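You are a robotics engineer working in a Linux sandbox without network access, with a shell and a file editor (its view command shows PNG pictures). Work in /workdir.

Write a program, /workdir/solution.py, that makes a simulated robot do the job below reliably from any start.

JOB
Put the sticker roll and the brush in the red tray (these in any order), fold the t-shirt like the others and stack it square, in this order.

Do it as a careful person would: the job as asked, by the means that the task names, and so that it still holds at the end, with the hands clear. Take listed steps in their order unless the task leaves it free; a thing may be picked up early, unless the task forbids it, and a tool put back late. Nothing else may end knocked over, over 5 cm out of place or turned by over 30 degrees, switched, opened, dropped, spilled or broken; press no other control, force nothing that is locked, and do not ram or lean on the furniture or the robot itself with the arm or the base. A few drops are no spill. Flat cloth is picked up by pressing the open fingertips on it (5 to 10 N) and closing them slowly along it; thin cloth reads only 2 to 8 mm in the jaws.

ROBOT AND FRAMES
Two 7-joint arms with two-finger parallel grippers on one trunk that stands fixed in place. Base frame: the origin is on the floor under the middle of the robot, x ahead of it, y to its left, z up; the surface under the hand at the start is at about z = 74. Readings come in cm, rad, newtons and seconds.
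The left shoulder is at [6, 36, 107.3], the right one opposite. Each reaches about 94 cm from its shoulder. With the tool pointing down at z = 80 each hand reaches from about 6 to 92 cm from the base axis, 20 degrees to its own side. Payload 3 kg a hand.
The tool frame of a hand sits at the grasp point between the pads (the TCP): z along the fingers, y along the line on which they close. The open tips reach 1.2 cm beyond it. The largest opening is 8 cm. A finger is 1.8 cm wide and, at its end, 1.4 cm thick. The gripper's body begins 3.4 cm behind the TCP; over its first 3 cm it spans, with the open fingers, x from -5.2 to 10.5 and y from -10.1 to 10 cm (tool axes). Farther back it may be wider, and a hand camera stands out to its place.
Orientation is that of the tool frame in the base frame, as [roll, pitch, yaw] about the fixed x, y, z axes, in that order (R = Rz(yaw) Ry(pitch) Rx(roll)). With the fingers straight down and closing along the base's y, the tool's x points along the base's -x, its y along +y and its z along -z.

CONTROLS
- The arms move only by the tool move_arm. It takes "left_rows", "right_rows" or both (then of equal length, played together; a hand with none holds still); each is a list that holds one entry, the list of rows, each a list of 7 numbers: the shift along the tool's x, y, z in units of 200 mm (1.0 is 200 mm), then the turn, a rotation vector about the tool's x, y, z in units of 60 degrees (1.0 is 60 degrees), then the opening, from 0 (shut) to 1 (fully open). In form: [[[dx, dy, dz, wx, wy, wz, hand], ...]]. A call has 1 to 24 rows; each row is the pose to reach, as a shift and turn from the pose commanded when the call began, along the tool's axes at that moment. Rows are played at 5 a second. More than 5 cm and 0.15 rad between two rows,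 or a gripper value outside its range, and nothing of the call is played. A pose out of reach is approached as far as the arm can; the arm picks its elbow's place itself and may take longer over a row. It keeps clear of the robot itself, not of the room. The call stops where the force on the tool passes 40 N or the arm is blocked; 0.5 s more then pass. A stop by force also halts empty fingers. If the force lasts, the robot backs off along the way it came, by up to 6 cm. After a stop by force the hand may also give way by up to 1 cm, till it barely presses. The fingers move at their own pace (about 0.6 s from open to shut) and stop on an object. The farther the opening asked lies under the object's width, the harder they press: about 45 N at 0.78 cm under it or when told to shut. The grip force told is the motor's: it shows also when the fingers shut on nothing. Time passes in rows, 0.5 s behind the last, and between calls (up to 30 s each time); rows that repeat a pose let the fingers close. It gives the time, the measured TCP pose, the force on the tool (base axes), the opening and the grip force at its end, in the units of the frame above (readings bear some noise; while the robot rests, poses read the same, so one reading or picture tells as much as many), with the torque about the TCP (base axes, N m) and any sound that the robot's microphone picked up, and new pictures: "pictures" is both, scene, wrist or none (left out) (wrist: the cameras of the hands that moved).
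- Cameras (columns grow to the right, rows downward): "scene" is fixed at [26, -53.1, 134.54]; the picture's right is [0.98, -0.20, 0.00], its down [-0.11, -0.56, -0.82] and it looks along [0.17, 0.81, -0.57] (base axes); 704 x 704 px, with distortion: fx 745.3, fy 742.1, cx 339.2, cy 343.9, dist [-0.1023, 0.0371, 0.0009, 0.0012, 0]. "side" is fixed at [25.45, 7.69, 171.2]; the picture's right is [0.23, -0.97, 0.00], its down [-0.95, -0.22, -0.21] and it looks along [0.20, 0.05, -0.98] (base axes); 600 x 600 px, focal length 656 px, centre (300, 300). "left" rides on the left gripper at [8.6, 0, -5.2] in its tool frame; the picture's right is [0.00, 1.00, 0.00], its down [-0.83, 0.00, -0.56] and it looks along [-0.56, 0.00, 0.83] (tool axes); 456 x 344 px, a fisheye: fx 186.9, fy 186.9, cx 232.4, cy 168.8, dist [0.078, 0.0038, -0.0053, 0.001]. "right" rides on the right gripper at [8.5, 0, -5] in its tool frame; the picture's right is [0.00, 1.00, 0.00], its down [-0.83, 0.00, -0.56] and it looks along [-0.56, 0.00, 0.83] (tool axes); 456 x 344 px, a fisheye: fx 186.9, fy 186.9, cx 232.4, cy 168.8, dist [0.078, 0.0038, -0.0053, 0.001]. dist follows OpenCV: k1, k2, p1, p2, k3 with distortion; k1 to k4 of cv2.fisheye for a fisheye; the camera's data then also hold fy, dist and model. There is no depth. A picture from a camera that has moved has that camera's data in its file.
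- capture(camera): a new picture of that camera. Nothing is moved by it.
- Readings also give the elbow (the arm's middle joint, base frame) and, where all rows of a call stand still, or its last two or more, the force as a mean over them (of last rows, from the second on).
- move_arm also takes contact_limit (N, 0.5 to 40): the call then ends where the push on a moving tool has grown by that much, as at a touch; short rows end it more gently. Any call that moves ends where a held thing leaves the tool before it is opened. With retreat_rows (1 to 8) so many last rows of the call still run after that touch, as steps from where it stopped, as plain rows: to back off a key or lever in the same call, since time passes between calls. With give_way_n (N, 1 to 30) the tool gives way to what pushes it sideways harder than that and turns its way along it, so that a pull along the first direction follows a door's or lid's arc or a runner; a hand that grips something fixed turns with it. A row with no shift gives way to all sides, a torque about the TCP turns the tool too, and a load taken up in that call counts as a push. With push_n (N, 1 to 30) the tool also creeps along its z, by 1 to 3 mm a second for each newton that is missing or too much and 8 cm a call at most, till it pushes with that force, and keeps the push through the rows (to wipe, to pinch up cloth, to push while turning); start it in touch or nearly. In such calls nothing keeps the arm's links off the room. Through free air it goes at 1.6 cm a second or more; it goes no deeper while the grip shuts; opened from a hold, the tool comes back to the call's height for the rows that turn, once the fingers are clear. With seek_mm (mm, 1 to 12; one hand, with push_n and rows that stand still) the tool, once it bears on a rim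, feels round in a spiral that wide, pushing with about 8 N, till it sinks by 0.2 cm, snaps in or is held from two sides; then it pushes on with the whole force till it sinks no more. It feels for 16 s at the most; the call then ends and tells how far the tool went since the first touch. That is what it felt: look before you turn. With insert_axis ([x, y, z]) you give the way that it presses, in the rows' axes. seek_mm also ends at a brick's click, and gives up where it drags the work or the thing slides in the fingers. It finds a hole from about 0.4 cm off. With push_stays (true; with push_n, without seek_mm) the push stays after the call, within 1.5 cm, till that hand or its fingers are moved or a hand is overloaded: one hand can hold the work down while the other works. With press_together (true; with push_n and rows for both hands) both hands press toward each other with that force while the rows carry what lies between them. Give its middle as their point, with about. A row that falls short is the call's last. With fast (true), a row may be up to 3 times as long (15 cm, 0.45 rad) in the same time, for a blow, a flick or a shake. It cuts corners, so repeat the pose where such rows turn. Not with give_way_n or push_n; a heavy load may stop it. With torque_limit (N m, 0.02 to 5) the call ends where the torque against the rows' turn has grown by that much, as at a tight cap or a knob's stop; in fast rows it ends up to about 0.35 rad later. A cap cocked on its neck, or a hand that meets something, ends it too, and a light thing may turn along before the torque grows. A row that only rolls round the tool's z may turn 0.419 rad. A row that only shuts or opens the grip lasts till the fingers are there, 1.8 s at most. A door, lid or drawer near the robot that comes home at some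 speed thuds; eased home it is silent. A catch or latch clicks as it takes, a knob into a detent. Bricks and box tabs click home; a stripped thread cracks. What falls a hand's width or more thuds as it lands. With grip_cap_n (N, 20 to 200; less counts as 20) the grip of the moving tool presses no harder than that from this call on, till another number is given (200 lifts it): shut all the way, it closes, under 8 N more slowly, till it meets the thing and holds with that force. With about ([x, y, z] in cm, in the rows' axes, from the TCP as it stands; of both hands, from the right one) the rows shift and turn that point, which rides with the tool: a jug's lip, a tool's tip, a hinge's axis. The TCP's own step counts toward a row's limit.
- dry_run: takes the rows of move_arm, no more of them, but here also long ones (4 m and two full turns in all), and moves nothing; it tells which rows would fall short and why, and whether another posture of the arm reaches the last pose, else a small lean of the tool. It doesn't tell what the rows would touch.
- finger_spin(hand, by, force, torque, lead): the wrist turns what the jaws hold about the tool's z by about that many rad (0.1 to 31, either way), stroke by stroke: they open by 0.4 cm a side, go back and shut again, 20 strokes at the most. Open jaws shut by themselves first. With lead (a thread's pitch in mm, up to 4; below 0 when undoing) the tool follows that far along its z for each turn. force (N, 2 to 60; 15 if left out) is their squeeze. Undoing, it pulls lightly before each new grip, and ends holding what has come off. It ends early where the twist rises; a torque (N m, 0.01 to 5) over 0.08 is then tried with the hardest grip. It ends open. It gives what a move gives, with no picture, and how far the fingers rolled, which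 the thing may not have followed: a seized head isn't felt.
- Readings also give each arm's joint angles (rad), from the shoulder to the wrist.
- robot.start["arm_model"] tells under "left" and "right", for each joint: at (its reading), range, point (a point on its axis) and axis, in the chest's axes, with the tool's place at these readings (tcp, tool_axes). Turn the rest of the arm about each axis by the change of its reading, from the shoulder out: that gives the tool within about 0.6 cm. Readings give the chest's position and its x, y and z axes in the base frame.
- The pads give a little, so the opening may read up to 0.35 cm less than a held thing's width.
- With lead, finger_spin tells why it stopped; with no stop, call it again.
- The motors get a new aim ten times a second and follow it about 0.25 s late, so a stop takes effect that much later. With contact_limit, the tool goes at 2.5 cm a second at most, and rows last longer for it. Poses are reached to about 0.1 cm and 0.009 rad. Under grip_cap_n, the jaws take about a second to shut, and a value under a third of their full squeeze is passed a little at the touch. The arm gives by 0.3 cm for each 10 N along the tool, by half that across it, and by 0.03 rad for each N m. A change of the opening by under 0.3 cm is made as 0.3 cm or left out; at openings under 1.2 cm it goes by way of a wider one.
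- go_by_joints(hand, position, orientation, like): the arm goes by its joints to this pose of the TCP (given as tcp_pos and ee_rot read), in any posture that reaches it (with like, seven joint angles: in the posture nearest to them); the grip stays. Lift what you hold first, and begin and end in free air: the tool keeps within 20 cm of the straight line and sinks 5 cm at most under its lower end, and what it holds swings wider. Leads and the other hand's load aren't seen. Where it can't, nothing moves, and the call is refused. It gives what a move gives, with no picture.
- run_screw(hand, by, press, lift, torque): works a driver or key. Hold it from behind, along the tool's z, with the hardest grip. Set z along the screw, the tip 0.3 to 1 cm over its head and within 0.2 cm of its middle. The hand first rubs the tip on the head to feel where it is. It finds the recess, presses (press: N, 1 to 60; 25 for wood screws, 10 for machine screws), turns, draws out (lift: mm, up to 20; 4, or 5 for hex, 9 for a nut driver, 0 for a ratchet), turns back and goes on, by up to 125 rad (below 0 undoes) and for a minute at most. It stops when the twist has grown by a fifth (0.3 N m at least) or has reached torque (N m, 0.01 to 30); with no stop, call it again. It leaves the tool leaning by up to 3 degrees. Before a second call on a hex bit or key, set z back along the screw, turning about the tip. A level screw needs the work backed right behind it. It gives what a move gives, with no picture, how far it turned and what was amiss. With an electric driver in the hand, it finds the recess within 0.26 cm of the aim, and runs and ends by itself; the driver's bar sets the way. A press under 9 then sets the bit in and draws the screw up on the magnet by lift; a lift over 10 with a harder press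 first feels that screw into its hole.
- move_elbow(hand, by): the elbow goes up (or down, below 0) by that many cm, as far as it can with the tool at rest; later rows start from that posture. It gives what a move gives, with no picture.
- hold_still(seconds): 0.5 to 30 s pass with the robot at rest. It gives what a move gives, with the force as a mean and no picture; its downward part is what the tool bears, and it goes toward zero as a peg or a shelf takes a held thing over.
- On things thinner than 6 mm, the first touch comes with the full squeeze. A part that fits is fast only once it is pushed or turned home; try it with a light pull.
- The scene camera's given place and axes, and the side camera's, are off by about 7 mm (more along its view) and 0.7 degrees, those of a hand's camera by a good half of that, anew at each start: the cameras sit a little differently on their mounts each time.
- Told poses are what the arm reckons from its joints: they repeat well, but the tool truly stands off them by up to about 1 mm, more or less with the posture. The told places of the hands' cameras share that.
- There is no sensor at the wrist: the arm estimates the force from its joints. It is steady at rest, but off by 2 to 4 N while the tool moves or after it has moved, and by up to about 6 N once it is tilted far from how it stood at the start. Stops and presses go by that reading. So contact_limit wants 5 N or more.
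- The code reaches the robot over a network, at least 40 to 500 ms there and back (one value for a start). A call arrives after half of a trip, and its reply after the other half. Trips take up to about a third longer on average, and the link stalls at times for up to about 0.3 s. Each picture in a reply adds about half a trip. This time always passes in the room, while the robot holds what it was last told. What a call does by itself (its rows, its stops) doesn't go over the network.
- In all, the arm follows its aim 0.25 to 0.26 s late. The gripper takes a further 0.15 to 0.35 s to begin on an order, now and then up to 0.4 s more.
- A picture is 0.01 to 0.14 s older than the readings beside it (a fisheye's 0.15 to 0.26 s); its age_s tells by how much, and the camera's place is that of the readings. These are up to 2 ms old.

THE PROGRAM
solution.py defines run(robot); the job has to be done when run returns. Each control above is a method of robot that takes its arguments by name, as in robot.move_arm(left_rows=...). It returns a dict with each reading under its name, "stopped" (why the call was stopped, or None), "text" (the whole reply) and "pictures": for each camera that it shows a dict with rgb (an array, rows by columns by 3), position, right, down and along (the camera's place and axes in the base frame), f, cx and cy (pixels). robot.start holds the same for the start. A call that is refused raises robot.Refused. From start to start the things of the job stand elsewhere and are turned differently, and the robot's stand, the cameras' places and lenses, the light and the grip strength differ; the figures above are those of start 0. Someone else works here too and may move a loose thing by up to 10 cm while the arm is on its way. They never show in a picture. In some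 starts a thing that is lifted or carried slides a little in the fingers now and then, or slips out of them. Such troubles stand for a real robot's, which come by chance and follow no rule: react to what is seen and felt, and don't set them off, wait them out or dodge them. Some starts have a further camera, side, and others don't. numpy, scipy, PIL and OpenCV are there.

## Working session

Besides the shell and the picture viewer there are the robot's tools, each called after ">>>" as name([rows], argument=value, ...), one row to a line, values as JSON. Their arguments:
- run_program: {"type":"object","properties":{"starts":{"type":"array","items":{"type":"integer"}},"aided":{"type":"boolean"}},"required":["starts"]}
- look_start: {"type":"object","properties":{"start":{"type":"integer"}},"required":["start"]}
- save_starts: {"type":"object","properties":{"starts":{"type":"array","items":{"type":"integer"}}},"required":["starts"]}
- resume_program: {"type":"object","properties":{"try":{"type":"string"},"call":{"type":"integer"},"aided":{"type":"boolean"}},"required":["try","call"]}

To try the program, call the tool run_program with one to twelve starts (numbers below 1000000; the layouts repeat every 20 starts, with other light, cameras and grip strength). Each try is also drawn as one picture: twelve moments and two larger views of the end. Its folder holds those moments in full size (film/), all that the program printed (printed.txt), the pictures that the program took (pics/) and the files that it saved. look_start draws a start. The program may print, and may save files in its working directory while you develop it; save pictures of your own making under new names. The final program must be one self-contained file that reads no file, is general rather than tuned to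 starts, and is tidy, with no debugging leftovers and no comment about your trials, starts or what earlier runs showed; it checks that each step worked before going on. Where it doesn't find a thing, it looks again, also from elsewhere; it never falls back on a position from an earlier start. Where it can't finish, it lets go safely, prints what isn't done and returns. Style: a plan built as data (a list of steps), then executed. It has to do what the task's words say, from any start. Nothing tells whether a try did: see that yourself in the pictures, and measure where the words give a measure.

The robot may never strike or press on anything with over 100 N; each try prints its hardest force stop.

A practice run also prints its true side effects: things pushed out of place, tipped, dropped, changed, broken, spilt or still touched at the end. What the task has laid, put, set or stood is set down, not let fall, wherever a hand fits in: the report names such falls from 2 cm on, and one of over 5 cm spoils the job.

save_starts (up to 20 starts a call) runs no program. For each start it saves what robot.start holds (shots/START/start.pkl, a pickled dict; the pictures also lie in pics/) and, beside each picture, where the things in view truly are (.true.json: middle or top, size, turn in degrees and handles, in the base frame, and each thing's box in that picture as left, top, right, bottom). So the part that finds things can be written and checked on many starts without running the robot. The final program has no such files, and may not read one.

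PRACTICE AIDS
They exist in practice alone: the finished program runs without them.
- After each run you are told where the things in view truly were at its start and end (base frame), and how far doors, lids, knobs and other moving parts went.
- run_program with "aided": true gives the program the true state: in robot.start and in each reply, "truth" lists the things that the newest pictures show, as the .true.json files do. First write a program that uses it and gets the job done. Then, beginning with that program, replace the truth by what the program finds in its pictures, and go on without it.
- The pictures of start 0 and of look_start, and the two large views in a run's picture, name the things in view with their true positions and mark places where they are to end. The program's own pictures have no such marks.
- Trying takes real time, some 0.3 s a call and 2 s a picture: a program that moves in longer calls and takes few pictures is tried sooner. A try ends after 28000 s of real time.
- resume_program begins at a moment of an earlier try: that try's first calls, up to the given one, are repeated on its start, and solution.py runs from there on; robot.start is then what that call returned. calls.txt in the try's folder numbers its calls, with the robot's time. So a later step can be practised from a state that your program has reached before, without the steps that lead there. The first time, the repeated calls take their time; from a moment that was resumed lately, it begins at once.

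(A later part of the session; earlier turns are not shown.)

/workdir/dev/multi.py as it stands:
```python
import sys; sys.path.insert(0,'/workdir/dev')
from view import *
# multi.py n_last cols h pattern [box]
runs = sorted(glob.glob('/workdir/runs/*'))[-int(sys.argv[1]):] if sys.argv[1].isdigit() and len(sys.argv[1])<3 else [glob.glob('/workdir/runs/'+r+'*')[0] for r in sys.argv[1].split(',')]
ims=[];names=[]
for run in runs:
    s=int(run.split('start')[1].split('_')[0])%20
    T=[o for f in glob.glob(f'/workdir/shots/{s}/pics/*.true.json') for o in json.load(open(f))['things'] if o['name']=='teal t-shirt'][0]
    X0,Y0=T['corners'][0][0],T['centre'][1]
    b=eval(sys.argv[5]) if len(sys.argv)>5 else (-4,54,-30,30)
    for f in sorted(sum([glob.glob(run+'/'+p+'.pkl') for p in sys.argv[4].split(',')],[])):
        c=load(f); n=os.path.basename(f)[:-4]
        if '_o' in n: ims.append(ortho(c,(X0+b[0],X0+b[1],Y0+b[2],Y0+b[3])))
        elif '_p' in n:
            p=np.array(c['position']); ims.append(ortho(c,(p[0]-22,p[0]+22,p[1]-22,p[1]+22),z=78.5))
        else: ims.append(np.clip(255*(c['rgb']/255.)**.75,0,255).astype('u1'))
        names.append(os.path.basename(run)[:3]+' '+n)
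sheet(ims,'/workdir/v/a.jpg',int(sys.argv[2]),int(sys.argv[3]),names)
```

>>> run_program(starts=[1,4,5,6,15,14,18,8,10,0,3,16])

```text
start 1: the program ran to its end; ended at 132 s after 58 calls; force stops 0; side effects: none; picture: runs/008_start1/film.png
truly, at the start (base frame, cm): sticker roll middle [58.7, 4.5, 75.5], turned 97.0 degrees; red tray top [43.0, 13.0, 74.4], turned 90.0 degrees; brush middle [59.5, 21.5, 75.2], turned -55.0 degrees; teal t-shirt middle [60.9, -23.0, 74.2], its own corners (two of the hem, then the upper outer ends) [[34.9, -41.2, 74.2], [34.9, -4.8, 74.3], [73.6, 4.5, 74.3], [73.6, -50.5, 74.3]], the middle of its top edge [83.3, -23.0, 74.2], 100% lying open; box lid middle [91.0, 29.0, 84.2], turned -86.0 degrees; red tray middle [43.0, 13.0, 75.5], turned -90.0 degrees; shoe box middle [91.0, 29.0, 79.8], turned -86.0 degrees
truly, at the end (base frame, cm): sticker roll middle [58.7, 4.5, 75.5], turned 97.0 degrees; red tray top [43.0, 13.0, 74.4], turned 90.0 degrees; brush middle [59.5, 21.5, 75.2], turned -55.0 degrees; teal t-shirt middle [46.2, -61.0, 80.4], its own corners (two of the hem, then the upper outer ends) [[55.0, -61.1, 78.6], [53.4, -64.8, 78.5], [50.2, -54.9, 81.2], [47.9, -67.0, 79.3]], the middle of its top edge [56.5, -62.9, 78.8], 19% lying open; red tray middle [43.0, 13.0, 75.5], turned -90.0 degrees; folded teal t-shirt middle [48.6, -61.2, 77.1], turned -97.0 degrees; folded teal t-shirt middle [49.5, -61.6, 75.0], turned -100.0 degrees; box lid middle [91.0, 29.0, 84.2], turned -86.0 degrees; shoe box middle [91.0, 29.0, 79.8], turned -86.0 degrees
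pile top (0, 0) 78.17999999999999
pile top (-9, 0) 77.98
pile top (8, 7) 77.97
held 0.2 0.46 
one 0 8.9 [-1.1  8.4] -1.2 10.8
held 0.24 0.23 
two [ 33.3 -15.2] -0.3 20.3
dragged 19.1 H 27.3 ua 0.9 0.4 0.54
SHORT 97.6 stopped in row 11 (left hand): the arm was blocked (forearm on something outside); the commanded pose is now the measured one 6.5 [('left', [57.9, 4.4, 89.2], [56.5, 10.7, 90.0]), ('right', [60.1, -17.6, 96.8], [59.7, -15.3, 101.6])] time_s: 97.6
pack [ 51.6 -15. ] -0.0 25.3 21.0
pinch 76.11 1.66
laid 0.85 [3.9, 1.3, 3.9]

start 4: the program ran to its end; ended at 132 s after 58 calls; force stops 0; side effects: none; picture: runs/008_start4/film.png
truly, at the start (base frame, cm): sticker roll middle [56.6, 7.9, 75.5], turned 106.0 degrees; red tray top [43.0, 13.0, 74.4], turned 90.0 degrees; brush middle [59.9, 25.4, 75.2], turned 149.0 degrees; teal t-shirt middle [60.9, -23.0, 74.2], its own corners (two of the hem, then the upper outer ends) [[34.9, -41.2, 74.2], [34.9, -4.8, 74.3], [73.6, 4.5, 74.3], [73.6, -50.5, 74.3]], the middle of its top edge [83.3, -23.0, 74.2], 100% lying open; red tray middle [43.0, 13.0, 75.5], turned -90.0 degrees; box lid middle [91.0, 29.0, 84.2], turned -86.0 degrees; shoe box middle [91.0, 29.0, 79.8], turned -86.0 degrees
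truly, at the end (base frame, cm): sticker roll middle [56.6, 7.9, 75.5], turned 106.0 degrees; red tray top [43.0, 13.0, 74.4], turned 90.0 degrees; brush middle [59.9, 25.4, 75.2], turned 149.0 degrees; teal t-shirt middle [54.1, -66.3, 80.2], its own corners (two of the hem, then the upper outer ends) [[59.6, -58.1, 78.3], [67.5, -68.4, 77.5], [54.0, -61.3, 80.6], [56.1, -71.4, 78.8]], the middle of its top edge [62.1, -62.1, 78.9], 21% lying open; red tray middle [43.0, 13.0, 75.5], turned -90.0 degrees; folded teal t-shirt middle [53.0, -66.1, 77.1], turned -68.0 degrees; folded teal t-shirt middle [53.9, -65.0, 75.0], turned -71.0 degrees; magazine file middle [89.0, -89.0, 89.5], turned -90.0 degrees; box lid middle [91.0, 29.0, 84.2], turned -86.0 degrees; shoe box middle [91.0, 29.0, 79.8], turned -86.0 degrees
pile top (0, 0) 77.89
pile top (-9, 0) 77.92999999999999
pile top (8, 7) 77.91
held 0.35 0.45 
one 0 8.5 [-0.7  7.8] -1.2 10.8
held 0.0 0.35 
two [ 35.9 -19.1] 10.8 24.8
dragged 21.9 H 29.0 ua 0.3 0.46 0.45
SHORT 95.7 stopped in row 11 (left hand): the arm was blocked (forearm on something outside); the commanded pose is now the measured one 5.5 [('left', [55.4, 4.5, 89.3], [54.9, 9.6, 90.0]), ('right', [59.0, -19.0, 96.9], [58.0, -16.4, 101.6])] time_s: 95.7
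pack [ 50.4 -16.4] 5.7 23.8 27.2
pinch 76.07 0.69
laid 0.64 [0.0, -0.1, 2.4]

start 5: the program ran to its end; ended at 105 s after 49 calls; force stops 0; side effects: none; picture: runs/008_start5/film.png
truly, at the start (base frame, cm): sticker roll middle [65.5, 8.5, 75.5], turned -83.0 degrees; red tray top [38.0, 13.0, 74.4], turned 90.0 degrees; brush middle [53.2, 7.6, 75.2], turned 74.0 degrees; teal t-shirt middle [55.9, -23.0, 74.2], its own corners (two of the hem, then the upper outer ends) [[29.9, -41.2, 74.2], [29.9, -4.8, 74.3], [68.6, 4.5, 74.3], [68.6, -50.5, 74.3]], the middle of its top edge [78.3, -23.0, 74.2], 100% lying open; box lid middle [86.0, 29.0, 84.2], turned -86.0 degrees; shoe box middle [86.0, 29.0, 79.8], turned -86.0 degrees; red tray middle [38.0, 13.0, 75.5], turned -90.0 degrees
truly, at the end (base frame, cm): sticker roll middle [65.5, 9.0, 75.5], turned -77.0 degrees; red tray top [38.0, 13.0, 74.4], turned 90.0 degrees; brush middle [53.2, 7.6, 75.2], turned 74.0 degrees; teal t-shirt middle [45.0, -63.8, 79.7], its own corners (two of the hem, then the upper outer ends) [[42.5, -62.2, 82.6], [54.2, -67.4, 78.3], [58.7, -64.3, 78.7], [46.0, -55.3, 79.4]], the middle of its top edge [56.3, -57.8, 78.3], 24% lying open; folded teal t-shirt middle [47.8, -64.8, 77.1], turned -84.0 degrees; folded teal t-shirt middle [49.0, -63.9, 75.0], turned -86.0 degrees; box lid middle [86.0, 29.0, 84.2], turned -86.0 degrees; shoe box middle [86.0, 29.0, 79.8], turned -86.0 degrees; red tray middle [38.0, 13.0, 75.5], turned -90.0 degrees; magazine file middle [84.0, -89.0, 89.5], turned -90.0 degrees
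held 0.22 0.29 
one 3.2 8.9 [2.3 8.8] -1.9 10.7
held 0.35 0.0 
two [ 31.1 -14.2] -7.4 20.8
SHORT 52.1 None 2.5 [('left', [34.1, -6.5, 77.5], [34.1, -6.5, 76.2]), ('right', [32.1, -22.3, 78.7], [32.0, -22.3, 76.2])] time_s: 52.1
SHORT 56.8 None 25.7 [('left', [35.9, -6.5, 77.0], [34.7, -6.6, 102.7]), ('right', [33.4, -22.5, 78.5], [32.7, -22.4, 102.7])] time_s: 56.8
dragged 5.3 H 26.9 ua 2.7 0.0 0.0
SHORT 69.3 stopped in row 11 (left hand): the arm was blocked; the commanded pose is now the measured one 6.0 [('left', [68.9, 1.8, 89.7], [68.0, 7.7, 90.0]), ('right', [71.2, -20.3, 98.2], [71.2, -18.3, 101.6])] time_s: 69.3
pack [ 56.4 -23.2] -0.9 49.1 36.3
pinch 75.73 0.74
SHORT 84.5 None 4.6 [('right', [85.8, -23.7, 118.7], [86.0, -23.7, 123.2])] time_s: 84.5
SHORT 85.8 None 38.2 [('right', [85.5, -23.9, 119.0], [74.4, -59.0, 129.4])] time_s: 85.8
SHORT 89.6 None 12.0 [('right', [77.8, -47.9, 125.5], [74.4, -59.0, 128.6])] time_s: 89.6
laid 0.7 [1.9, -1.1, 1.5]

start 6: the program ran to its end; ended at 111 s after 49 calls; force stops 0; side effects: none; picture: runs/008_start6/film.png
truly, at the start (base frame, cm): sticker roll middle [53.6, 15.4, 75.5], turned 80.0 degrees; red tray top [38.0, 28.0, 74.4], turned 90.0 degrees; brush middle [62.7, 35.1, 75.2], turned -139.0 degrees; teal t-shirt middle [55.9, -8.0, 74.2], its own corners (two of the hem, then the upper outer ends) [[29.9, -26.2, 74.2], [29.9, 10.2, 74.3], [68.6, 19.5, 74.3], [68.6, -35.4, 74.3]], the middle of its top edge [78.3, -8.0, 74.2], 100% lying open; red tray middle [38.0, 28.0, 75.5], turned -90.0 degrees; box lid middle [86.0, 44.0, 84.2], turned -86.0 degrees
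truly, at the end (base frame, cm): sticker roll middle [53.6, 15.4, 75.5], turned 80.0 degrees; red tray top [38.0, 28.0, 74.4], turned 90.0 degrees; brush middle [62.7, 35.1, 75.2], turned -139.0 degrees; teal t-shirt middle [45.7, -44.4, 80.1], its own corners (two of the hem, then the upper outer ends) [[57.2, -36.3, 77.2], [57.9, -52.0, 77.5], [49.2, -39.8, 81.8], [48.9, -48.0, 80.0]], the middle of its top edge [53.2, -44.0, 78.5], 24% lying open; folded teal t-shirt middle [44.1, -44.3, 77.1], turned -89.0 degrees; folded teal t-shirt middle [45.0, -43.9, 75.0], turned -91.0 degrees; red tray middle [38.0, 28.0, 75.5], turned -90.0 degrees; box lid middle [86.0, 44.0, 84.2], turned -86.0 degrees; shoe box middle [86.0, 44.0, 79.8], turned -86.0 degrees
held 0.37 0.36 
one 0.0 0.0 [-0.1  0.8] -0.4 10.0
held 0.39 0.37 
two [30.  -7.8] 0.1 20.4
dragged 16.0 H 22.1 ua -0.7 0.62 0.24
pack [52.5 -7.9] -1.1 24.5 21.1
pinch 75.98 0.65
laid 0.58 [-2.2, 1.3, -1.6]

start 15: the program crashed; ended at 101 s after 43 calls; force stops 0; side effects: merch tee is still touched; picture: runs/008_start15/film.png
truly, at the start (base frame, cm): sticker roll middle [51.8, 13.8, 75.5], turned 76.0 degrees; red tray top [33.0, 18.0, 74.4], turned 90.0 degrees; brush middle [49.1, 23.6, 75.2], turned -79.0 degrees; teal t-shirt middle [50.9, -18.0, 74.2], its own corners (two of the hem, then the upper outer ends) [[24.9, -36.2, 74.2], [24.9, 0.2, 74.3], [63.6, 9.5, 74.3], [63.6, -45.4, 74.3]], the middle of its top edge [73.3, -18.0, 74.2], 100% lying open; box lid middle [81.0, 34.0, 84.2], turned -86.0 degrees; shoe box middle [81.0, 34.0, 79.8], turned -86.0 degrees; red tray middle [33.0, 18.0, 75.5], turned -90.0 degrees
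truly, at the end (base frame, cm): sticker roll middle [51.8, 13.8, 75.5], turned 76.0 degrees; red tray top [33.0, 18.0, 74.4], turned 90.0 degrees; brush middle [49.1, 23.6, 75.2], turned -79.0 degrees; teal t-shirt middle [71.9, -57.7, 105.4], its own corners (two of the hem, then the upper outer ends) [[77.0, -53.1, 117.9], [76.5, -64.7, 116.2], [67.5, -58.9, 89.5], [66.7, -60.1, 91.7]], the middle of its top edge [72.8, -58.3, 87.0], 10% lying open; box lid middle [81.0, 34.0, 84.2], turned -86.0 degrees; shoe box middle [81.0, 34.0, 79.8], turned -86.0 degrees; red tray middle [33.0, 18.0, 75.5], turned -90.0 degrees
held 0.26 0.41 
one 3.2 8.9 [2.5 8.9] -3.2 9.9
held 0.41 0.44 
two [ 27.5 -11. ] -2.8 21.4
SHORT 57.6 None 2.5 [('left', [30.0, -2.8, 77.5], [29.9, -2.8, 76.2]), ('right', [29.2, -19.4, 78.7], [29.1, -19.4, 76.2])] time_s: 57.6
SHORT 62.6 None 24.5 [('left', [30.9, -2.6, 76.5], [32.5, -2.9, 101.0]), ('right', [30.7, -19.5, 78.2], [31.7, -19.5, 101.0])] time_s: 62.6
dragged 4.3 H 25.2 ua 4.6 0.0 0.0
SHORT 76.6 stopped in row 13 (left hand): the arm was blocked (forearm on something outside); the commanded pose is now the measured one 3.1 [('left', [65.0, 10.4, 90.2], [64.7, 13.4, 90.0]), ('right', [67.9, -13.4, 100.1], [67.9, -12.6, 101.6])] time_s: 76.6
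pack [ 52.5 -11.9] -3.8 47.4 21.5
pinch 75.47 0.44
SHORT 93.3 None 7.0 [('right', [75.5, -13.5, 118.8], [76.5, -13.5, 125.8])] time_s: 93.3
SHORT 95.1 None 42.3 [('right', [75.1, -15.3, 120.6], [72.8, -57.0, 127.7])] time_s: 95.1
SHORT 100.3 None 2.2 [('right', [72.4, -57.5, 124.5], [72.6, -59.6, 124.9])] time_s: 100.3
Traceback (most recent call last):
  File "solution.py", line 323, in run
    carry(A, p, pile, f.deg, P)
    ~~~~~^^^^^^^^^^^^^^^^^^^^^^
  File "solution.py", line 269, in carry
    A.move(step=2.5, right=path[:5]); A.snap("right", "e4r")
    ~~~~~~^^^^^^^^^^^^^^^^^^^^^^^^^^
  File "solution.py", line 54, in move
    r = s.note(s.r.move_arm(**{h + "_rows": [[[float(v) for v in row] for row in rows[h][:m]]] for h in ways}, **kw))
               ~~~~~~~~~~~~^^^^^^^^^^^^^^^^^^^^^^^^^^^^^^^^^^^^^^^^^^^^^^^^^^^^^^^^^^^^^^^^^^^^^^^^^^^^^^^^^^^^^^^^^
Refused: row 1 steps farther than a row can; nothing moved

start 14: the program ran to its end; ended at 113 s after 49 calls; force stops 0; side effects: none; picture: runs/008_start14/film.png
truly, at the start (base frame, cm): sticker roll middle [62.6, 15.5, 75.5], turned -146.0 degrees; red tray top [36.5, 17.7, 74.4], turned 2.0 degrees; brush middle [52.8, 9.6, 75.2], turned 4.0 degrees; teal t-shirt middle [50.9, -23.0, 74.2], its own corners (two of the hem, then the upper outer ends) [[24.9, -41.2, 74.2], [24.9, -4.8, 74.3], [63.6, 4.5, 74.3], [63.6, -50.4, 74.3]], the middle of its top edge [73.3, -23.0, 74.2], 100% lying open; box lid middle [81.0, 29.0, 84.2], turned -86.0 degrees; shoe box middle [81.0, 29.0, 79.8], turned -86.0 degrees; red tray middle [36.5, 17.7, 75.5], turned -178.0 degrees
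truly, at the end (base frame, cm): sticker roll middle [62.6, 15.5, 75.5], turned -146.0 degrees; red tray top [36.5, 17.7, 74.4], turned 2.0 degrees; brush middle [52.8, 9.6, 75.2], turned 4.0 degrees; teal t-shirt middle [45.9, -57.4, 78.0], its own corners (two of the hem, then the upper outer ends) [[38.1, -55.0, 82.3], [31.4, -69.0, 81.2], [57.1, -52.1, 74.7], [55.2, -57.5, 78.2]], the middle of its top edge [61.9, -53.2, 74.2], 36% lying open; box lid middle [81.3, 29.0, 84.2], turned -85.0 degrees; folded teal t-shirt middle [44.6, -64.2, 77.1], turned -93.0 degrees; shoe box middle [81.3, 29.0, 79.8], turned -85.0 degrees; folded teal t-shirt middle [45.5, -64.2, 75.0], turned -96.0 degrees; red tray middle [36.5, 17.7, 75.5], turned -178.0 degrees; magazine file middle [79.0, -89.0, 89.5], turned -90.0 degrees
held 0.44 0.41 
one 4.1 11.3 [ 3.1 11.1] -3.1 11.4
held 0.0 0.26 
two [ 28.3 -15.5] 10.0 25.5
SHORT 57.5 None 6.0 [('left', [28.5, -5.0, 80.8], [28.5, -5.0, 76.2]), ('right', [32.1, -25.4, 82.2], [32.1, -25.4, 76.2])] time_s: 57.5
SHORT 62.6 stopped in row 3 (right hand): the arm was blocked (arm near the robot's body); the commanded pose is now the measured one 25.8 [('left', [30.2, -4.7, 78.9], [33.4, -4.1, 104.4]), ('right', [33.4, -25.0, 78.9], [37.0, -24.5, 104.4])] time_s: 62.6
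dragged 2.2 H 28.6 ua 7.0 0.0 0.0
SHORT 74.6 None 7.9 [('left', [69.0, 10.4, 88.8], [67.8, 16.5, 90.0]), ('right', [72.4, -13.4, 94.9], [71.0, -9.5, 101.6])] time_s: 74.6
pack [ 51.4 -12.4] -1.7 51.7 20.3
pinch 75.49 0.67
SHORT 89.8 None 4.8 [('right', [71.8, -12.8, 120.3], [76.0, -13.2, 122.5])] time_s: 89.8
SHORT 90.9 None 46.6 [('right', [71.8, -14.2, 121.9], [72.2, -59.7, 132.0])] time_s: 90.9
SHORT 95.0 None 12.1 [('right', [72.1, -48.0, 128.5], [72.2, -59.9, 130.9])] time_s: 95.0
laid 0.67 [2.0, 1.0, 0.3]

start 18: the program ran to its end; ended at 97 s after 47 calls; force stops 0; side effects: none; picture: runs/008_start18/film.png
truly, at the start (base frame, cm): sticker roll middle [58.7, 12.9, 75.5], turned -162.0 degrees; red tray top [43.0, 13.0, 74.4], turned 90.0 degrees; brush middle [56.7, 21.5, 75.2], turned -14.0 degrees; teal t-shirt middle [60.9, -23.0, 74.2], its own corners (two of the hem, then the upper outer ends) [[34.9, -41.2, 74.2], [34.9, -4.8, 74.3], [73.6, 4.5, 74.3], [73.6, -50.5, 74.3]], the middle of its top edge [83.3, -23.0, 74.2], 100% lying open; box lid middle [91.0, 29.0, 84.2], turned -86.0 degrees; red tray middle [43.0, 13.0, 75.5], turned -90.0 degrees; shoe box middle [91.0, 29.0, 79.8], turned -86.0 degrees; folded teal t-shirt middle [52.2, -63.1, 77.1], turned -97.0 degrees; folded teal t-shirt middle [53.1, -63.5, 75.0], turned -100.0 degrees
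truly, at the end (base frame, cm): sticker roll middle [58.7, 12.9, 75.5], turned -162.0 degrees; red tray top [43.0, 13.0, 74.4], turned 90.0 degrees; brush middle [56.7, 21.5, 75.2], turned -14.0 degrees; teal t-shirt middle [51.2, -63.2, 79.7], its own corners (two of the hem, then the upper outer ends) [[66.2, -54.1, 75.8], [61.5, -70.8, 80.0], [52.3, -58.0, 79.1], [53.3, -66.6, 78.7]], the middle of its top edge [61.9, -61.7, 78.8], 25% lying open; folded teal t-shirt middle [52.2, -63.1, 77.1], turned -97.0 degrees; red tray middle [43.0, 13.0, 75.5], turned -90.0 degrees; box lid middle [91.0, 29.0, 84.2], turned -86.0 degrees; shoe box middle [91.0, 29.0, 79.8], turned -86.0 degrees; magazine file middle [89.0, -89.0, 89.5], turned -90.0 degrees
held 0.24 0.4 
one 0 8.5 [-0.9  7.7] -0.7 10.5
held 0.0 0.28 
two [ 34.3 -19.2] 10.7 25.5
dragged 15.0 H 25.4 ua 2.0 0.4 0.42
SHORT 71.6 stopped in row 11 (left hand): the arm was blocked (forearm on something outside); the commanded pose is now the measured one 5.6 [('left', [61.9, 5.9, 89.2], [61.2, 11.0, 90.0]), ('right', [65.4, -17.6, 96.8], [64.3, -15.0, 101.6])] time_s: 71.6
pack [ 56.5 -15.5] 8.5 25.9 25.8
pinch 75.96 0.96
laid 0.92 [0.6, 2.9, 0.0]

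start 8: the program ran to its end; ended at 104 s after 47 calls; force stops 0; side effects: none; picture: runs/008_start8/film.png
truly, at the start (base frame, cm): sticker roll middle [64.2, 17.0, 75.5], turned 45.0 degrees; red tray top [43.0, 18.0, 74.4], turned 90.0 degrees; brush middle [65.8, 30.6, 75.2], turned -131.0 degrees; teal t-shirt middle [60.9, -18.0, 74.2], its own corners (two of the hem, then the upper outer ends) [[34.9, -36.2, 74.2], [34.9, 0.2, 74.3], [73.6, 9.5, 74.3], [73.6, -45.4, 74.3]], the middle of its top edge [83.3, -18.0, 74.2], 100% lying open; red tray middle [43.0, 18.0, 75.5], turned -90.0 degrees; box lid middle [91.0, 34.0, 84.2], turned -86.0 degrees; folded teal t-shirt middle [53.6, -58.3, 77.1], turned -87.0 degrees; folded teal t-shirt middle [54.6, -57.6, 75.0], turned -89.0 degrees; shoe box middle [91.0, 34.0, 79.8], turned -86.0 degrees
truly, at the end (base frame, cm): sticker roll middle [64.2, 17.0, 75.5], turned 45.0 degrees; red tray top [43.0, 18.0, 74.4], turned 90.0 degrees; brush middle [65.8, 30.6, 75.2], turned -131.0 degrees; teal t-shirt middle [52.4, -57.5, 79.7], its own corners (two of the hem, then the upper outer ends) [[63.5, -44.4, 74.4], [63.8, -60.2, 79.7], [56.2, -56.2, 79.2], [54.2, -65.0, 79.0]], the middle of its top edge [63.0, -55.0, 78.8], 23% lying open; red tray middle [43.0, 18.0, 75.5], turned -90.0 degrees; folded teal t-shirt middle [53.6, -58.3, 77.1], turned -87.0 degrees; folded teal t-shirt middle [54.6, -57.6, 75.0], turned -89.0 degrees; magazine file middle [89.0, -84.0, 89.5], turned -90.0 degrees
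held 0.36 0.28 
one 0 3.8 [-0.7  3.1] -1.4 10.5
held 0.23 0.34 
two [ 34.2 -15.5] -0.5 20.6
dragged 21.7 H 27.9 ua 0.1 0.18 0.28
SHORT 77.4 stopped in row 12 (left hand): the arm was blocked (forearm on something outside); the commanded pose is now the measured one 4.1 [('left', [55.1, 6.4, 89.4], [54.2, 10.3, 90.0]), ('right', [57.6, -17.3, 98.7], [57.4, -15.7, 101.6])] time_s: 77.4
pack [ 49.6 -17.2] 2.9 24.2 21.1
pinch 76.03 0.82
laid 0.82 [-2.6, 2.8, 0.8]

start 10: the program ran to its end; ended at 93 s after 48 calls; force stops 0; side effects: none; picture: runs/008_start10/film.png
truly, at the start (base frame, cm): sticker roll middle [42.2, 23.0, 75.5], turned 29.0 degrees; red tray top [48.8, 38.5, 74.4], turned 79.0 degrees; brush middle [63.7, 34.6, 75.2], turned 157.0 degrees; teal t-shirt middle [60.9, -8.0, 74.2], its own corners (two of the hem, then the upper outer ends) [[34.9, -26.2, 74.2], [34.9, 10.2, 74.3], [73.6, 19.5, 74.3], [73.6, -35.5, 74.3]], the middle of its top edge [83.3, -8.0, 74.2], 100% lying open; red tray middle [48.8, 38.5, 75.5], turned -101.0 degrees
truly, at the end (base frame, cm): sticker roll middle [42.2, 23.0, 75.5], turned 29.0 degrees; red tray top [48.8, 38.5, 74.4], turned 79.0 degrees; brush middle [63.7, 34.6, 75.2], turned 157.0 degrees; teal t-shirt middle [56.4, -45.6, 79.0], its own corners (two of the hem, then the upper outer ends) [[65.7, -38.9, 75.6], [67.2, -50.6, 79.7], [59.9, -44.4, 78.6], [60.5, -28.5, 74.1]], the middle of its top edge [65.7, -43.9, 80.2], 29% lying open; folded teal t-shirt middle [57.0, -50.0, 77.1], turned -90.0 degrees; folded teal t-shirt middle [57.9, -49.6, 75.0], turned -92.0 degrees; red tray middle [48.8, 38.5, 75.5], turned -101.0 degrees; box lid middle [91.0, 44.0,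 84.2], turned -86.0 degrees; magazine file middle [89.0, -74.0, 89.5], turned -90.0 degrees; shoe box middle [91.0, 44.0, 79.8], turned -86.0 degrees
held 0.26 0.35 
one 0 0.0 [-0.1  0.6] -0.7 10.3
held 0.46 0.41 
SHORT 40.7 None 1.7 [('left', [42.4, 8.2, 93.3], [42.4, 8.3, 93.2]), ('right', [68.5, -7.8, 105.9], [68.5, -8.2, 107.6])] time_s: 40.7
two [34.  -7.8] -0.7 20.9
dragged 13.6 H 17.4 ua -4.4 0.36 0.34
pack [57.  -8.4] 2.7 24.7 21.8
pinch 76.16 0.76
laid 0.76 [1.4, 2.2, 0.8]

start 0: the program ran to its end; ended at 114 s after 48 calls; force stops 0; side effects: none; picture: runs/008_start0/film.png
truly, at the start (base frame, cm): sticker roll middle [52.0, 18.7, 75.5], turned 73.0 degrees; red tray top [38.0, 28.0, 74.4], turned 90.0 degrees; brush middle [54.4, 41.2, 75.2], turned -155.0 degrees; teal t-shirt middle [55.9, -8.0, 74.2], its own corners (two of the hem, then the upper outer ends) [[29.9, -26.2, 74.2], [29.9, 10.2, 74.3], [68.6, 19.5, 74.3], [68.6, -35.4, 74.3]], the middle of its top edge [78.3, -8.0, 74.2], 100% lying open; red tray middle [38.0, 28.0, 75.5], turned -90.0 degrees; folded teal t-shirt middle [42.7, -47.9, 77.1], turned -90.0 degrees; folded teal t-shirt middle [43.6, -47.6, 75.0], turned -92.0 degrees
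truly, at the end (base frame, cm): sticker roll middle [52.0, 18.7, 75.5], turned 73.0 degrees; red tray top [38.0, 28.0, 74.4], turned 90.0 degrees; brush middle [54.4, 41.2, 75.2], turned -155.0 degrees; teal t-shirt middle [42.5, -49.6, 79.8], its own corners (two of the hem, then the upper outer ends) [[54.7, -45.3, 76.4], [51.4, -56.3, 79.0], [44.7, -50.7, 79.6], [45.6, -51.5, 78.6]], the middle of its top edge [52.9, -52.9, 76.8], 23% lying open; red tray middle [38.0, 28.0, 75.5], turned -90.0 degrees; folded teal t-shirt middle [40.6, -47.0, 77.1], turned -96.0 degrees; folded teal t-shirt middle [43.3, -47.5, 75.0], turned -93.0 degrees
held 0.36 0.27 
one 0.0 0.0 [0.1 0.7] -0.5 9.8
held 0.23 0.34 
two [30.2 -8. ] 0.0 20.3
dragged 21.7 H 29.0 ua -0.7 0.19 0.34
SHORT 78.0 stopped in row 13 (left hand): the arm was blocked (forearm on something outside); the commanded pose is now the measured one 1.2 [('left', [49.8, 16.9, 90.0], [49.6, 18.0, 90.0]), ('right', [52.8, -8.3, 101.0], [52.7, -8.0, 101.6])] time_s: 78.0
pack [44.4 -6.5] -5.4 23.6 20.7
pinch 76.1 0.82
laid 0.73 [1.7, -1.6, 2.5]

start 3: the program ran to its end; ended at 101 s after 48 calls; force stops 0; side effects: none; picture: runs/008_start3/film.png
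truly, at the start (base frame, cm): sticker roll middle [58.1, 14.9, 75.5], turned 82.0 degrees; red tray top [43.0, 18.0, 74.4], turned 90.0 degrees; brush middle [74.8, 15.4, 75.2], turned -83.0 degrees; teal t-shirt middle [60.9, -18.0, 74.2], its own corners (two of the hem, then the upper outer ends) [[34.9, -36.2, 74.2], [34.9, 0.2, 74.3], [73.6, 9.5, 74.3], [73.6, -45.5, 74.3]], the middle of its top edge [83.3, -18.0, 74.2], 100% lying open; red tray middle [43.0, 18.0, 75.5], turned -90.0 degrees; folded teal t-shirt middle [46.3, -50.6, 77.1], turned -92.0 degrees; folded teal t-shirt middle [47.2, -50.4, 75.0], turned -94.0 degrees
truly, at the end (base frame, cm): sticker roll middle [58.1, 14.9, 75.5], turned 82.0 degrees; red tray top [43.0, 18.0, 74.4], turned 90.0 degrees; brush middle [74.8, 15.4, 75.2], turned -83.0 degrees; teal t-shirt middle [53.0, -53.9, 78.7], its own corners (two of the hem, then the upper outer ends) [[56.2, -52.3, 78.3], [69.2, -64.0, 75.6], [51.4, -58.6, 80.1], [50.1, -46.3, 78.3]], the middle of its top edge [58.0, -64.3, 75.0], 28% lying open; folded teal t-shirt middle [46.3, -50.6, 77.1], turned -92.0 degrees; folded teal t-shirt middle [47.2, -50.4, 75.0], turned -94.0 degrees; red tray middle [43.0, 18.0, 75.5], turned -90.0 degrees
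held 0.0 0.2 
one 0 4.2 [0.9 1.9] -3.9 13.9
held 0.0 0.0 
two [ 35.5 -19.1] -3.1 31.5
dragged 20.9 H 29.0 ua 1.3 0.32 0.22
SHORT 69.3 stopped in row 13 (left hand): the arm was blocked (forearm on something outside); the commanded pose is now the measured one 3.2 [('left', [57.0, 2.9, 89.8], [56.6, 6.0, 90.0]), ('right', [59.8, -21.6, 99.8], [59.8, -20.0, 101.6])] time_s: 69.3
pack [ 49.4 -32.9] -8.5 25.6 64.6
pinch 75.59 0.71
laid 0.66 [2.0, 0.8, 0.0]

start 16: the program ran to its end; ended at 109 s after 49 calls; force stops 0; side effects: none; picture: runs/008_start16/film.png
truly, at the start (base frame, cm): sticker roll middle [55.2, 2.1, 75.5], turned 109.0 degrees; red tray top [43.0, 13.0, 74.4], turned 90.0 degrees; brush middle [64.2, 23.7, 75.2], turned 21.0 degrees; teal t-shirt middle [60.9, -23.0, 74.2], its own corners (two of the hem, then the upper outer ends) [[34.9, -41.2, 74.2], [34.9, -4.8, 74.3], [73.6, 4.5, 74.3], [73.6, -50.4, 74.3]], the middle of its top edge [83.3, -23.0, 74.2], 100% lying open; box lid middle [91.0, 29.0, 84.2], turned -86.0 degrees; shoe box middle [91.0, 29.0, 79.8], turned -86.0 degrees; red tray middle [43.0, 13.0, 75.5], turned -90.0 degrees; folded teal t-shirt middle [50.8, -65.0, 77.1], turned -64.0 degrees; folded teal t-shirt middle [51.5, -64.2, 75.0], turned -66.0 degrees
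truly, at the end (base frame, cm): sticker roll middle [55.2, 2.1, 75.5], turned 109.0 degrees; red tray top [43.0, 13.0, 74.4], turned 90.0 degrees; brush middle [64.2, 23.7, 75.2], turned 21.0 degrees; teal t-shirt middle [50.1, -65.9, 80.0], its own corners (two of the hem, then the upper outer ends) [[58.7, -53.2, 78.7], [61.5, -65.6, 78.3], [54.8, -63.8, 82.4], [57.0, -69.0, 78.9]], the middle of its top edge [57.8, -61.0, 79.1], 22% lying open; red tray middle [43.0, 13.0, 75.5], turned -90.0 degrees; folded teal t-shirt middle [50.8, -65.0, 77.1], turned -64.0 degrees; folded teal t-shirt middle [51.5, -64.2, 75.0], turned -66.0 degrees; box lid middle [91.0, 29.0, 84.2], turned -86.0 degrees; shoe box middle [91.0, 29.0, 79.8], turned -86.0 degrees; magazine file middle [89.0, -89.0, 89.5], turned -90.0 degrees
held 0.24 0.42 
one 0 8.5 [-0.6  7.3] -0.7 11.6
held 0.21 0.45 
two [ 33.1 -15. ] -0.0 20.7
dragged 18.9 H 27.3 ua 1.0 0.39 0.36
SHORT 69.9 stopped in row 11 (left hand): the arm was blocked (forearm on something outside); the commanded pose is now the measured one 6.5 [('left', [58.0, 4.6, 89.3], [56.8, 11.0, 90.0]), ('right', [60.5, -17.5, 97.1], [60.0, -15.0, 101.6])] time_s: 69.9
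pack [ 51.6 -15.5] 1.0 24.8 21.2
pinch 75.94 0.63
laid 0.39 [4.2, -0.8, -0.1]
```

```bash
cd /workdir; python3 dev/multi.py 12 6 330 'a2_o,d_o,f_p'; ls runs | tail -14
```

```text
006_start7
007_start10
008_start0
008_start1
008_start10
008_start14
008_start15
008_start16
008_start18
008_start3
008_start4
008_start5
008_start6
008_start8
```

View /workdir/v/a.jpg

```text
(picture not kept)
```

```bash
cd /workdir; ls -la --time-style=full-iso runs/008_start1 | head -30; for r in runs/008*; do stat -c '%y %n' $r/film.png; done; cat runs/008_start1/calls.txt | cut -c1-110 | tail -32; python3 dev/multi.py 008_start1/,008_start6,008_start0,008_start8 4 380 'e2l,e2r,e4r,f_p'
```

```text
total 5640
drwxr-xr-x  4 agent agent   4096 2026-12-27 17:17:19.816313816 +0000 .
drwxr-xr-x 27 agent agent   4096 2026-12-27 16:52:39.644259717 +0000 ..
-rw-r--r--  1 agent agent 471213 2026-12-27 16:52:15.275431877 +0000 0_p.pkl
-rw-r--r--  1 agent agent 471213 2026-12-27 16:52:52.843273568 +0000 a0_o.pkl
-rw-r--r--  1 agent agent 471213 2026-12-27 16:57:12.631246173 +0000 a1_o.pkl
-rw-r--r--  1 agent agent 471213 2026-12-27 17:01:39.143716568 +0000 a2_o.pkl
-rw-r--r--  1 agent agent 471213 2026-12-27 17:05:08.055968226 +0000 c2_o.pkl
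-rw-r--r--  1 agent agent   1093 1970-01-01 00:00:00.000000000 +0000 calls.txt
-rw-r--r--  1 agent agent 471213 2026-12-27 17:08:59.274372744 +0000 d_o.pkl
-rw-r--r--  1 agent agent 471213 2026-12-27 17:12:39.023033596 +0000 e2l.pkl
-rw-r--r--  1 agent agent 471213 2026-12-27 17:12:42.007465588 +0000 e2r.pkl
-rw-r--r--  1 agent agent 471213 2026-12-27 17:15:20.747478907 +0000 e4r.pkl
-rw-r--r--  1 agent agent 471213 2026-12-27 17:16:55.242413684 +0000 f_p.pkl
drwxr-xr-x  2 agent agent   4096 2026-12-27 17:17:19.792313815 +0000 film
-rw-r--r--  1 agent agent 974082 1970-01-01 00:00:00.000000000 +0000 film.png
drwxr-xr-x  2 agent agent   4096 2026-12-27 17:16:55.232753505 +0000 pics
-rw-r--r--  1 agent agent    541 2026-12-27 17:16:01.284310946 +0000 printed.txt
-rw-r--r--  1 agent agent  21892 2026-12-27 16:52:08.281568724 +0000 solution.py
1970-01-01 00:00:00.000000000 +0000 runs/008_start0/film.png
1970-01-01 00:00:00.000000000 +0000 runs/008_start1/film.png
1970-01-01 00:00:00.000000000 +0000 runs/008_start10/film.png
1970-01-01 00:00:00.000000000 +0000 runs/008_start14/film.png
1970-01-01 00:00:00.000000000 +0000 runs/008_start15/film.png
1970-01-01 00:00:00.000000000 +0000 runs/008_start16/film.png
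1970-01-01 00:00:00.000000000 +0000 runs/008_start18/film.png
1970-01-01 00:00:00.000000000 +0000 runs/008_start3/film.png
1970-01-01 00:00:00.000000000 +0000 runs/008_start4/film.png
1970-01-01 00:00:00.000000000 +0000 runs/008_start5/film.png
1970-01-01 00:00:00.000000000 +0000 runs/008_start6/film.png
1970-01-01 00:00:00.000000000 +0000 runs/008_start8/film.png
27 59.6 s move_arm
28 60.9 s move_arm
29 62.4 s move_arm
30 64.8 s move_arm
31 64.9 s capture
32 68.6 s move_arm
33 70.4 s move_arm
34 72.0 s move_arm
35 79.3 s move_arm
36 82.1 s move_arm
37 82.2 s capture
38 86.6 s move_arm
39 92.2 s move_arm
40 94.2 s move_arm
41 97.6 s move_arm
42 97.7 s capture
43 100.4 s move_arm
44 102.4 s move_arm
45 104.0 s move_arm
46 108.6 s move_arm
47 112.2 s move_arm
48 112.3 s capture
49 112.4 s capture
50 117.1 s move_arm
51 118.9 s move_arm
52 121.4 s move_arm
53 121.5 s capture
54 124.1 s move_arm
55 125.7 s move_arm
56 128.0 s move_arm
57 131.5 s move_arm
58 131.6 s captureTraceback (most recent call last):
  File "/workdir/dev/multi.py", line 7, in <module>
    s=int(run.split('start')[1].split('_')[0])%20
      ~~~^^^^^^^^^^^^^^^^^^^^^^^^^^^^^^^^^^^^^
ValueError: invalid literal for int() with base 10: '1/film'
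```

View /workdir/runs/008_start1/film.png

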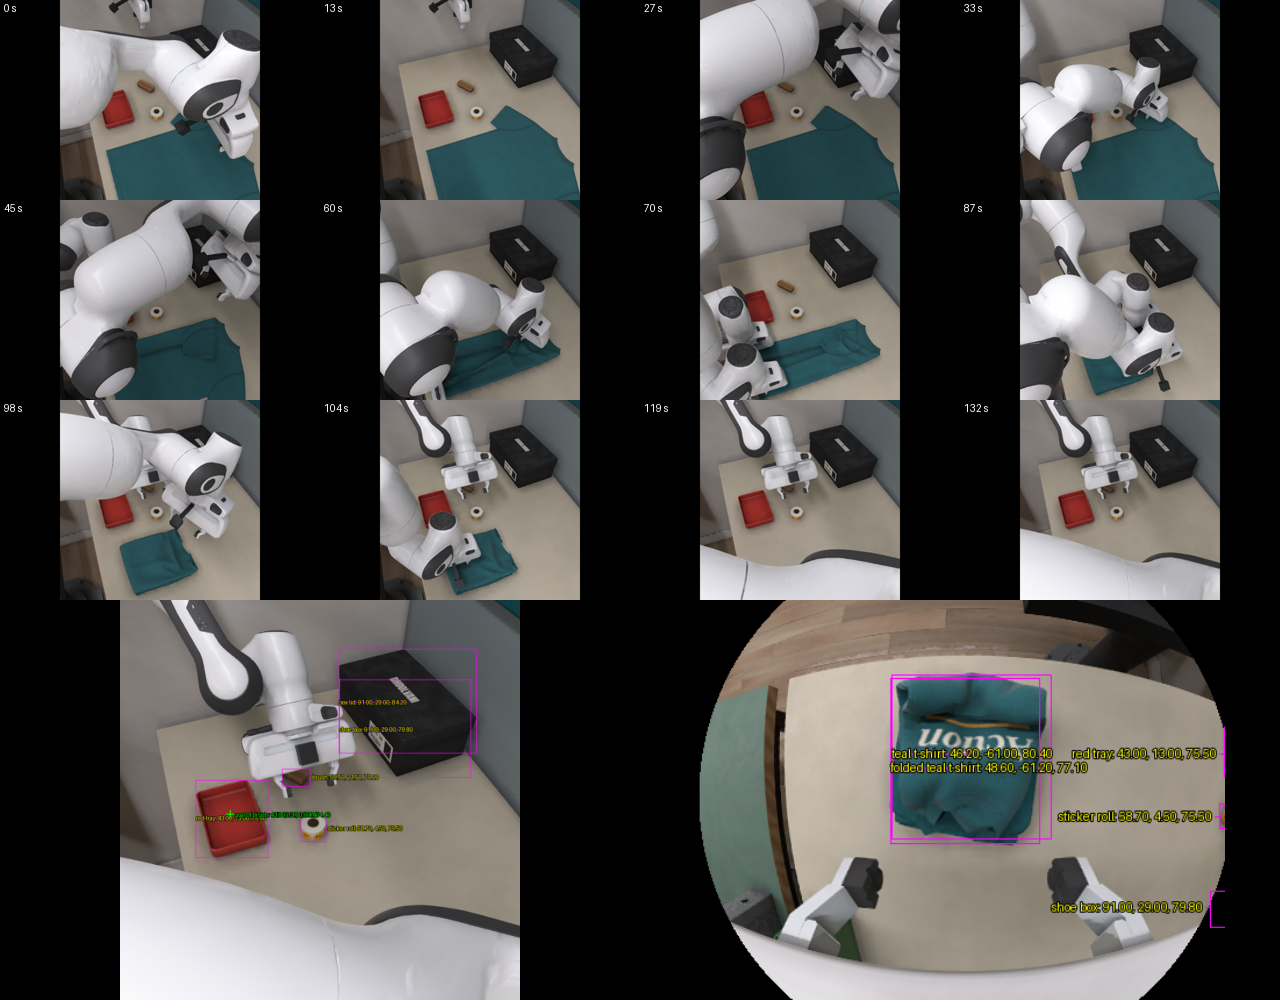

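```bash
cd /workdir; python3 - <<'E'
s=open('dev/multi.py').read()
s=s.replace("[glob.glob('/workdir/runs/'+r+'*')[0] for r in sys.argv[1].split(',')]","[sorted(glob.glob('/workdir/runs/'+r+'*'))[0] for r in sys.argv[1].split(',')]")
open('dev/multi.py','w').write(s)
E
python3 dev/multi.py 008_start1,008_start6,008_start0,008_start8 4 380 'e2l,e2r,e4r,f_p'
```

```text
(no output)
```

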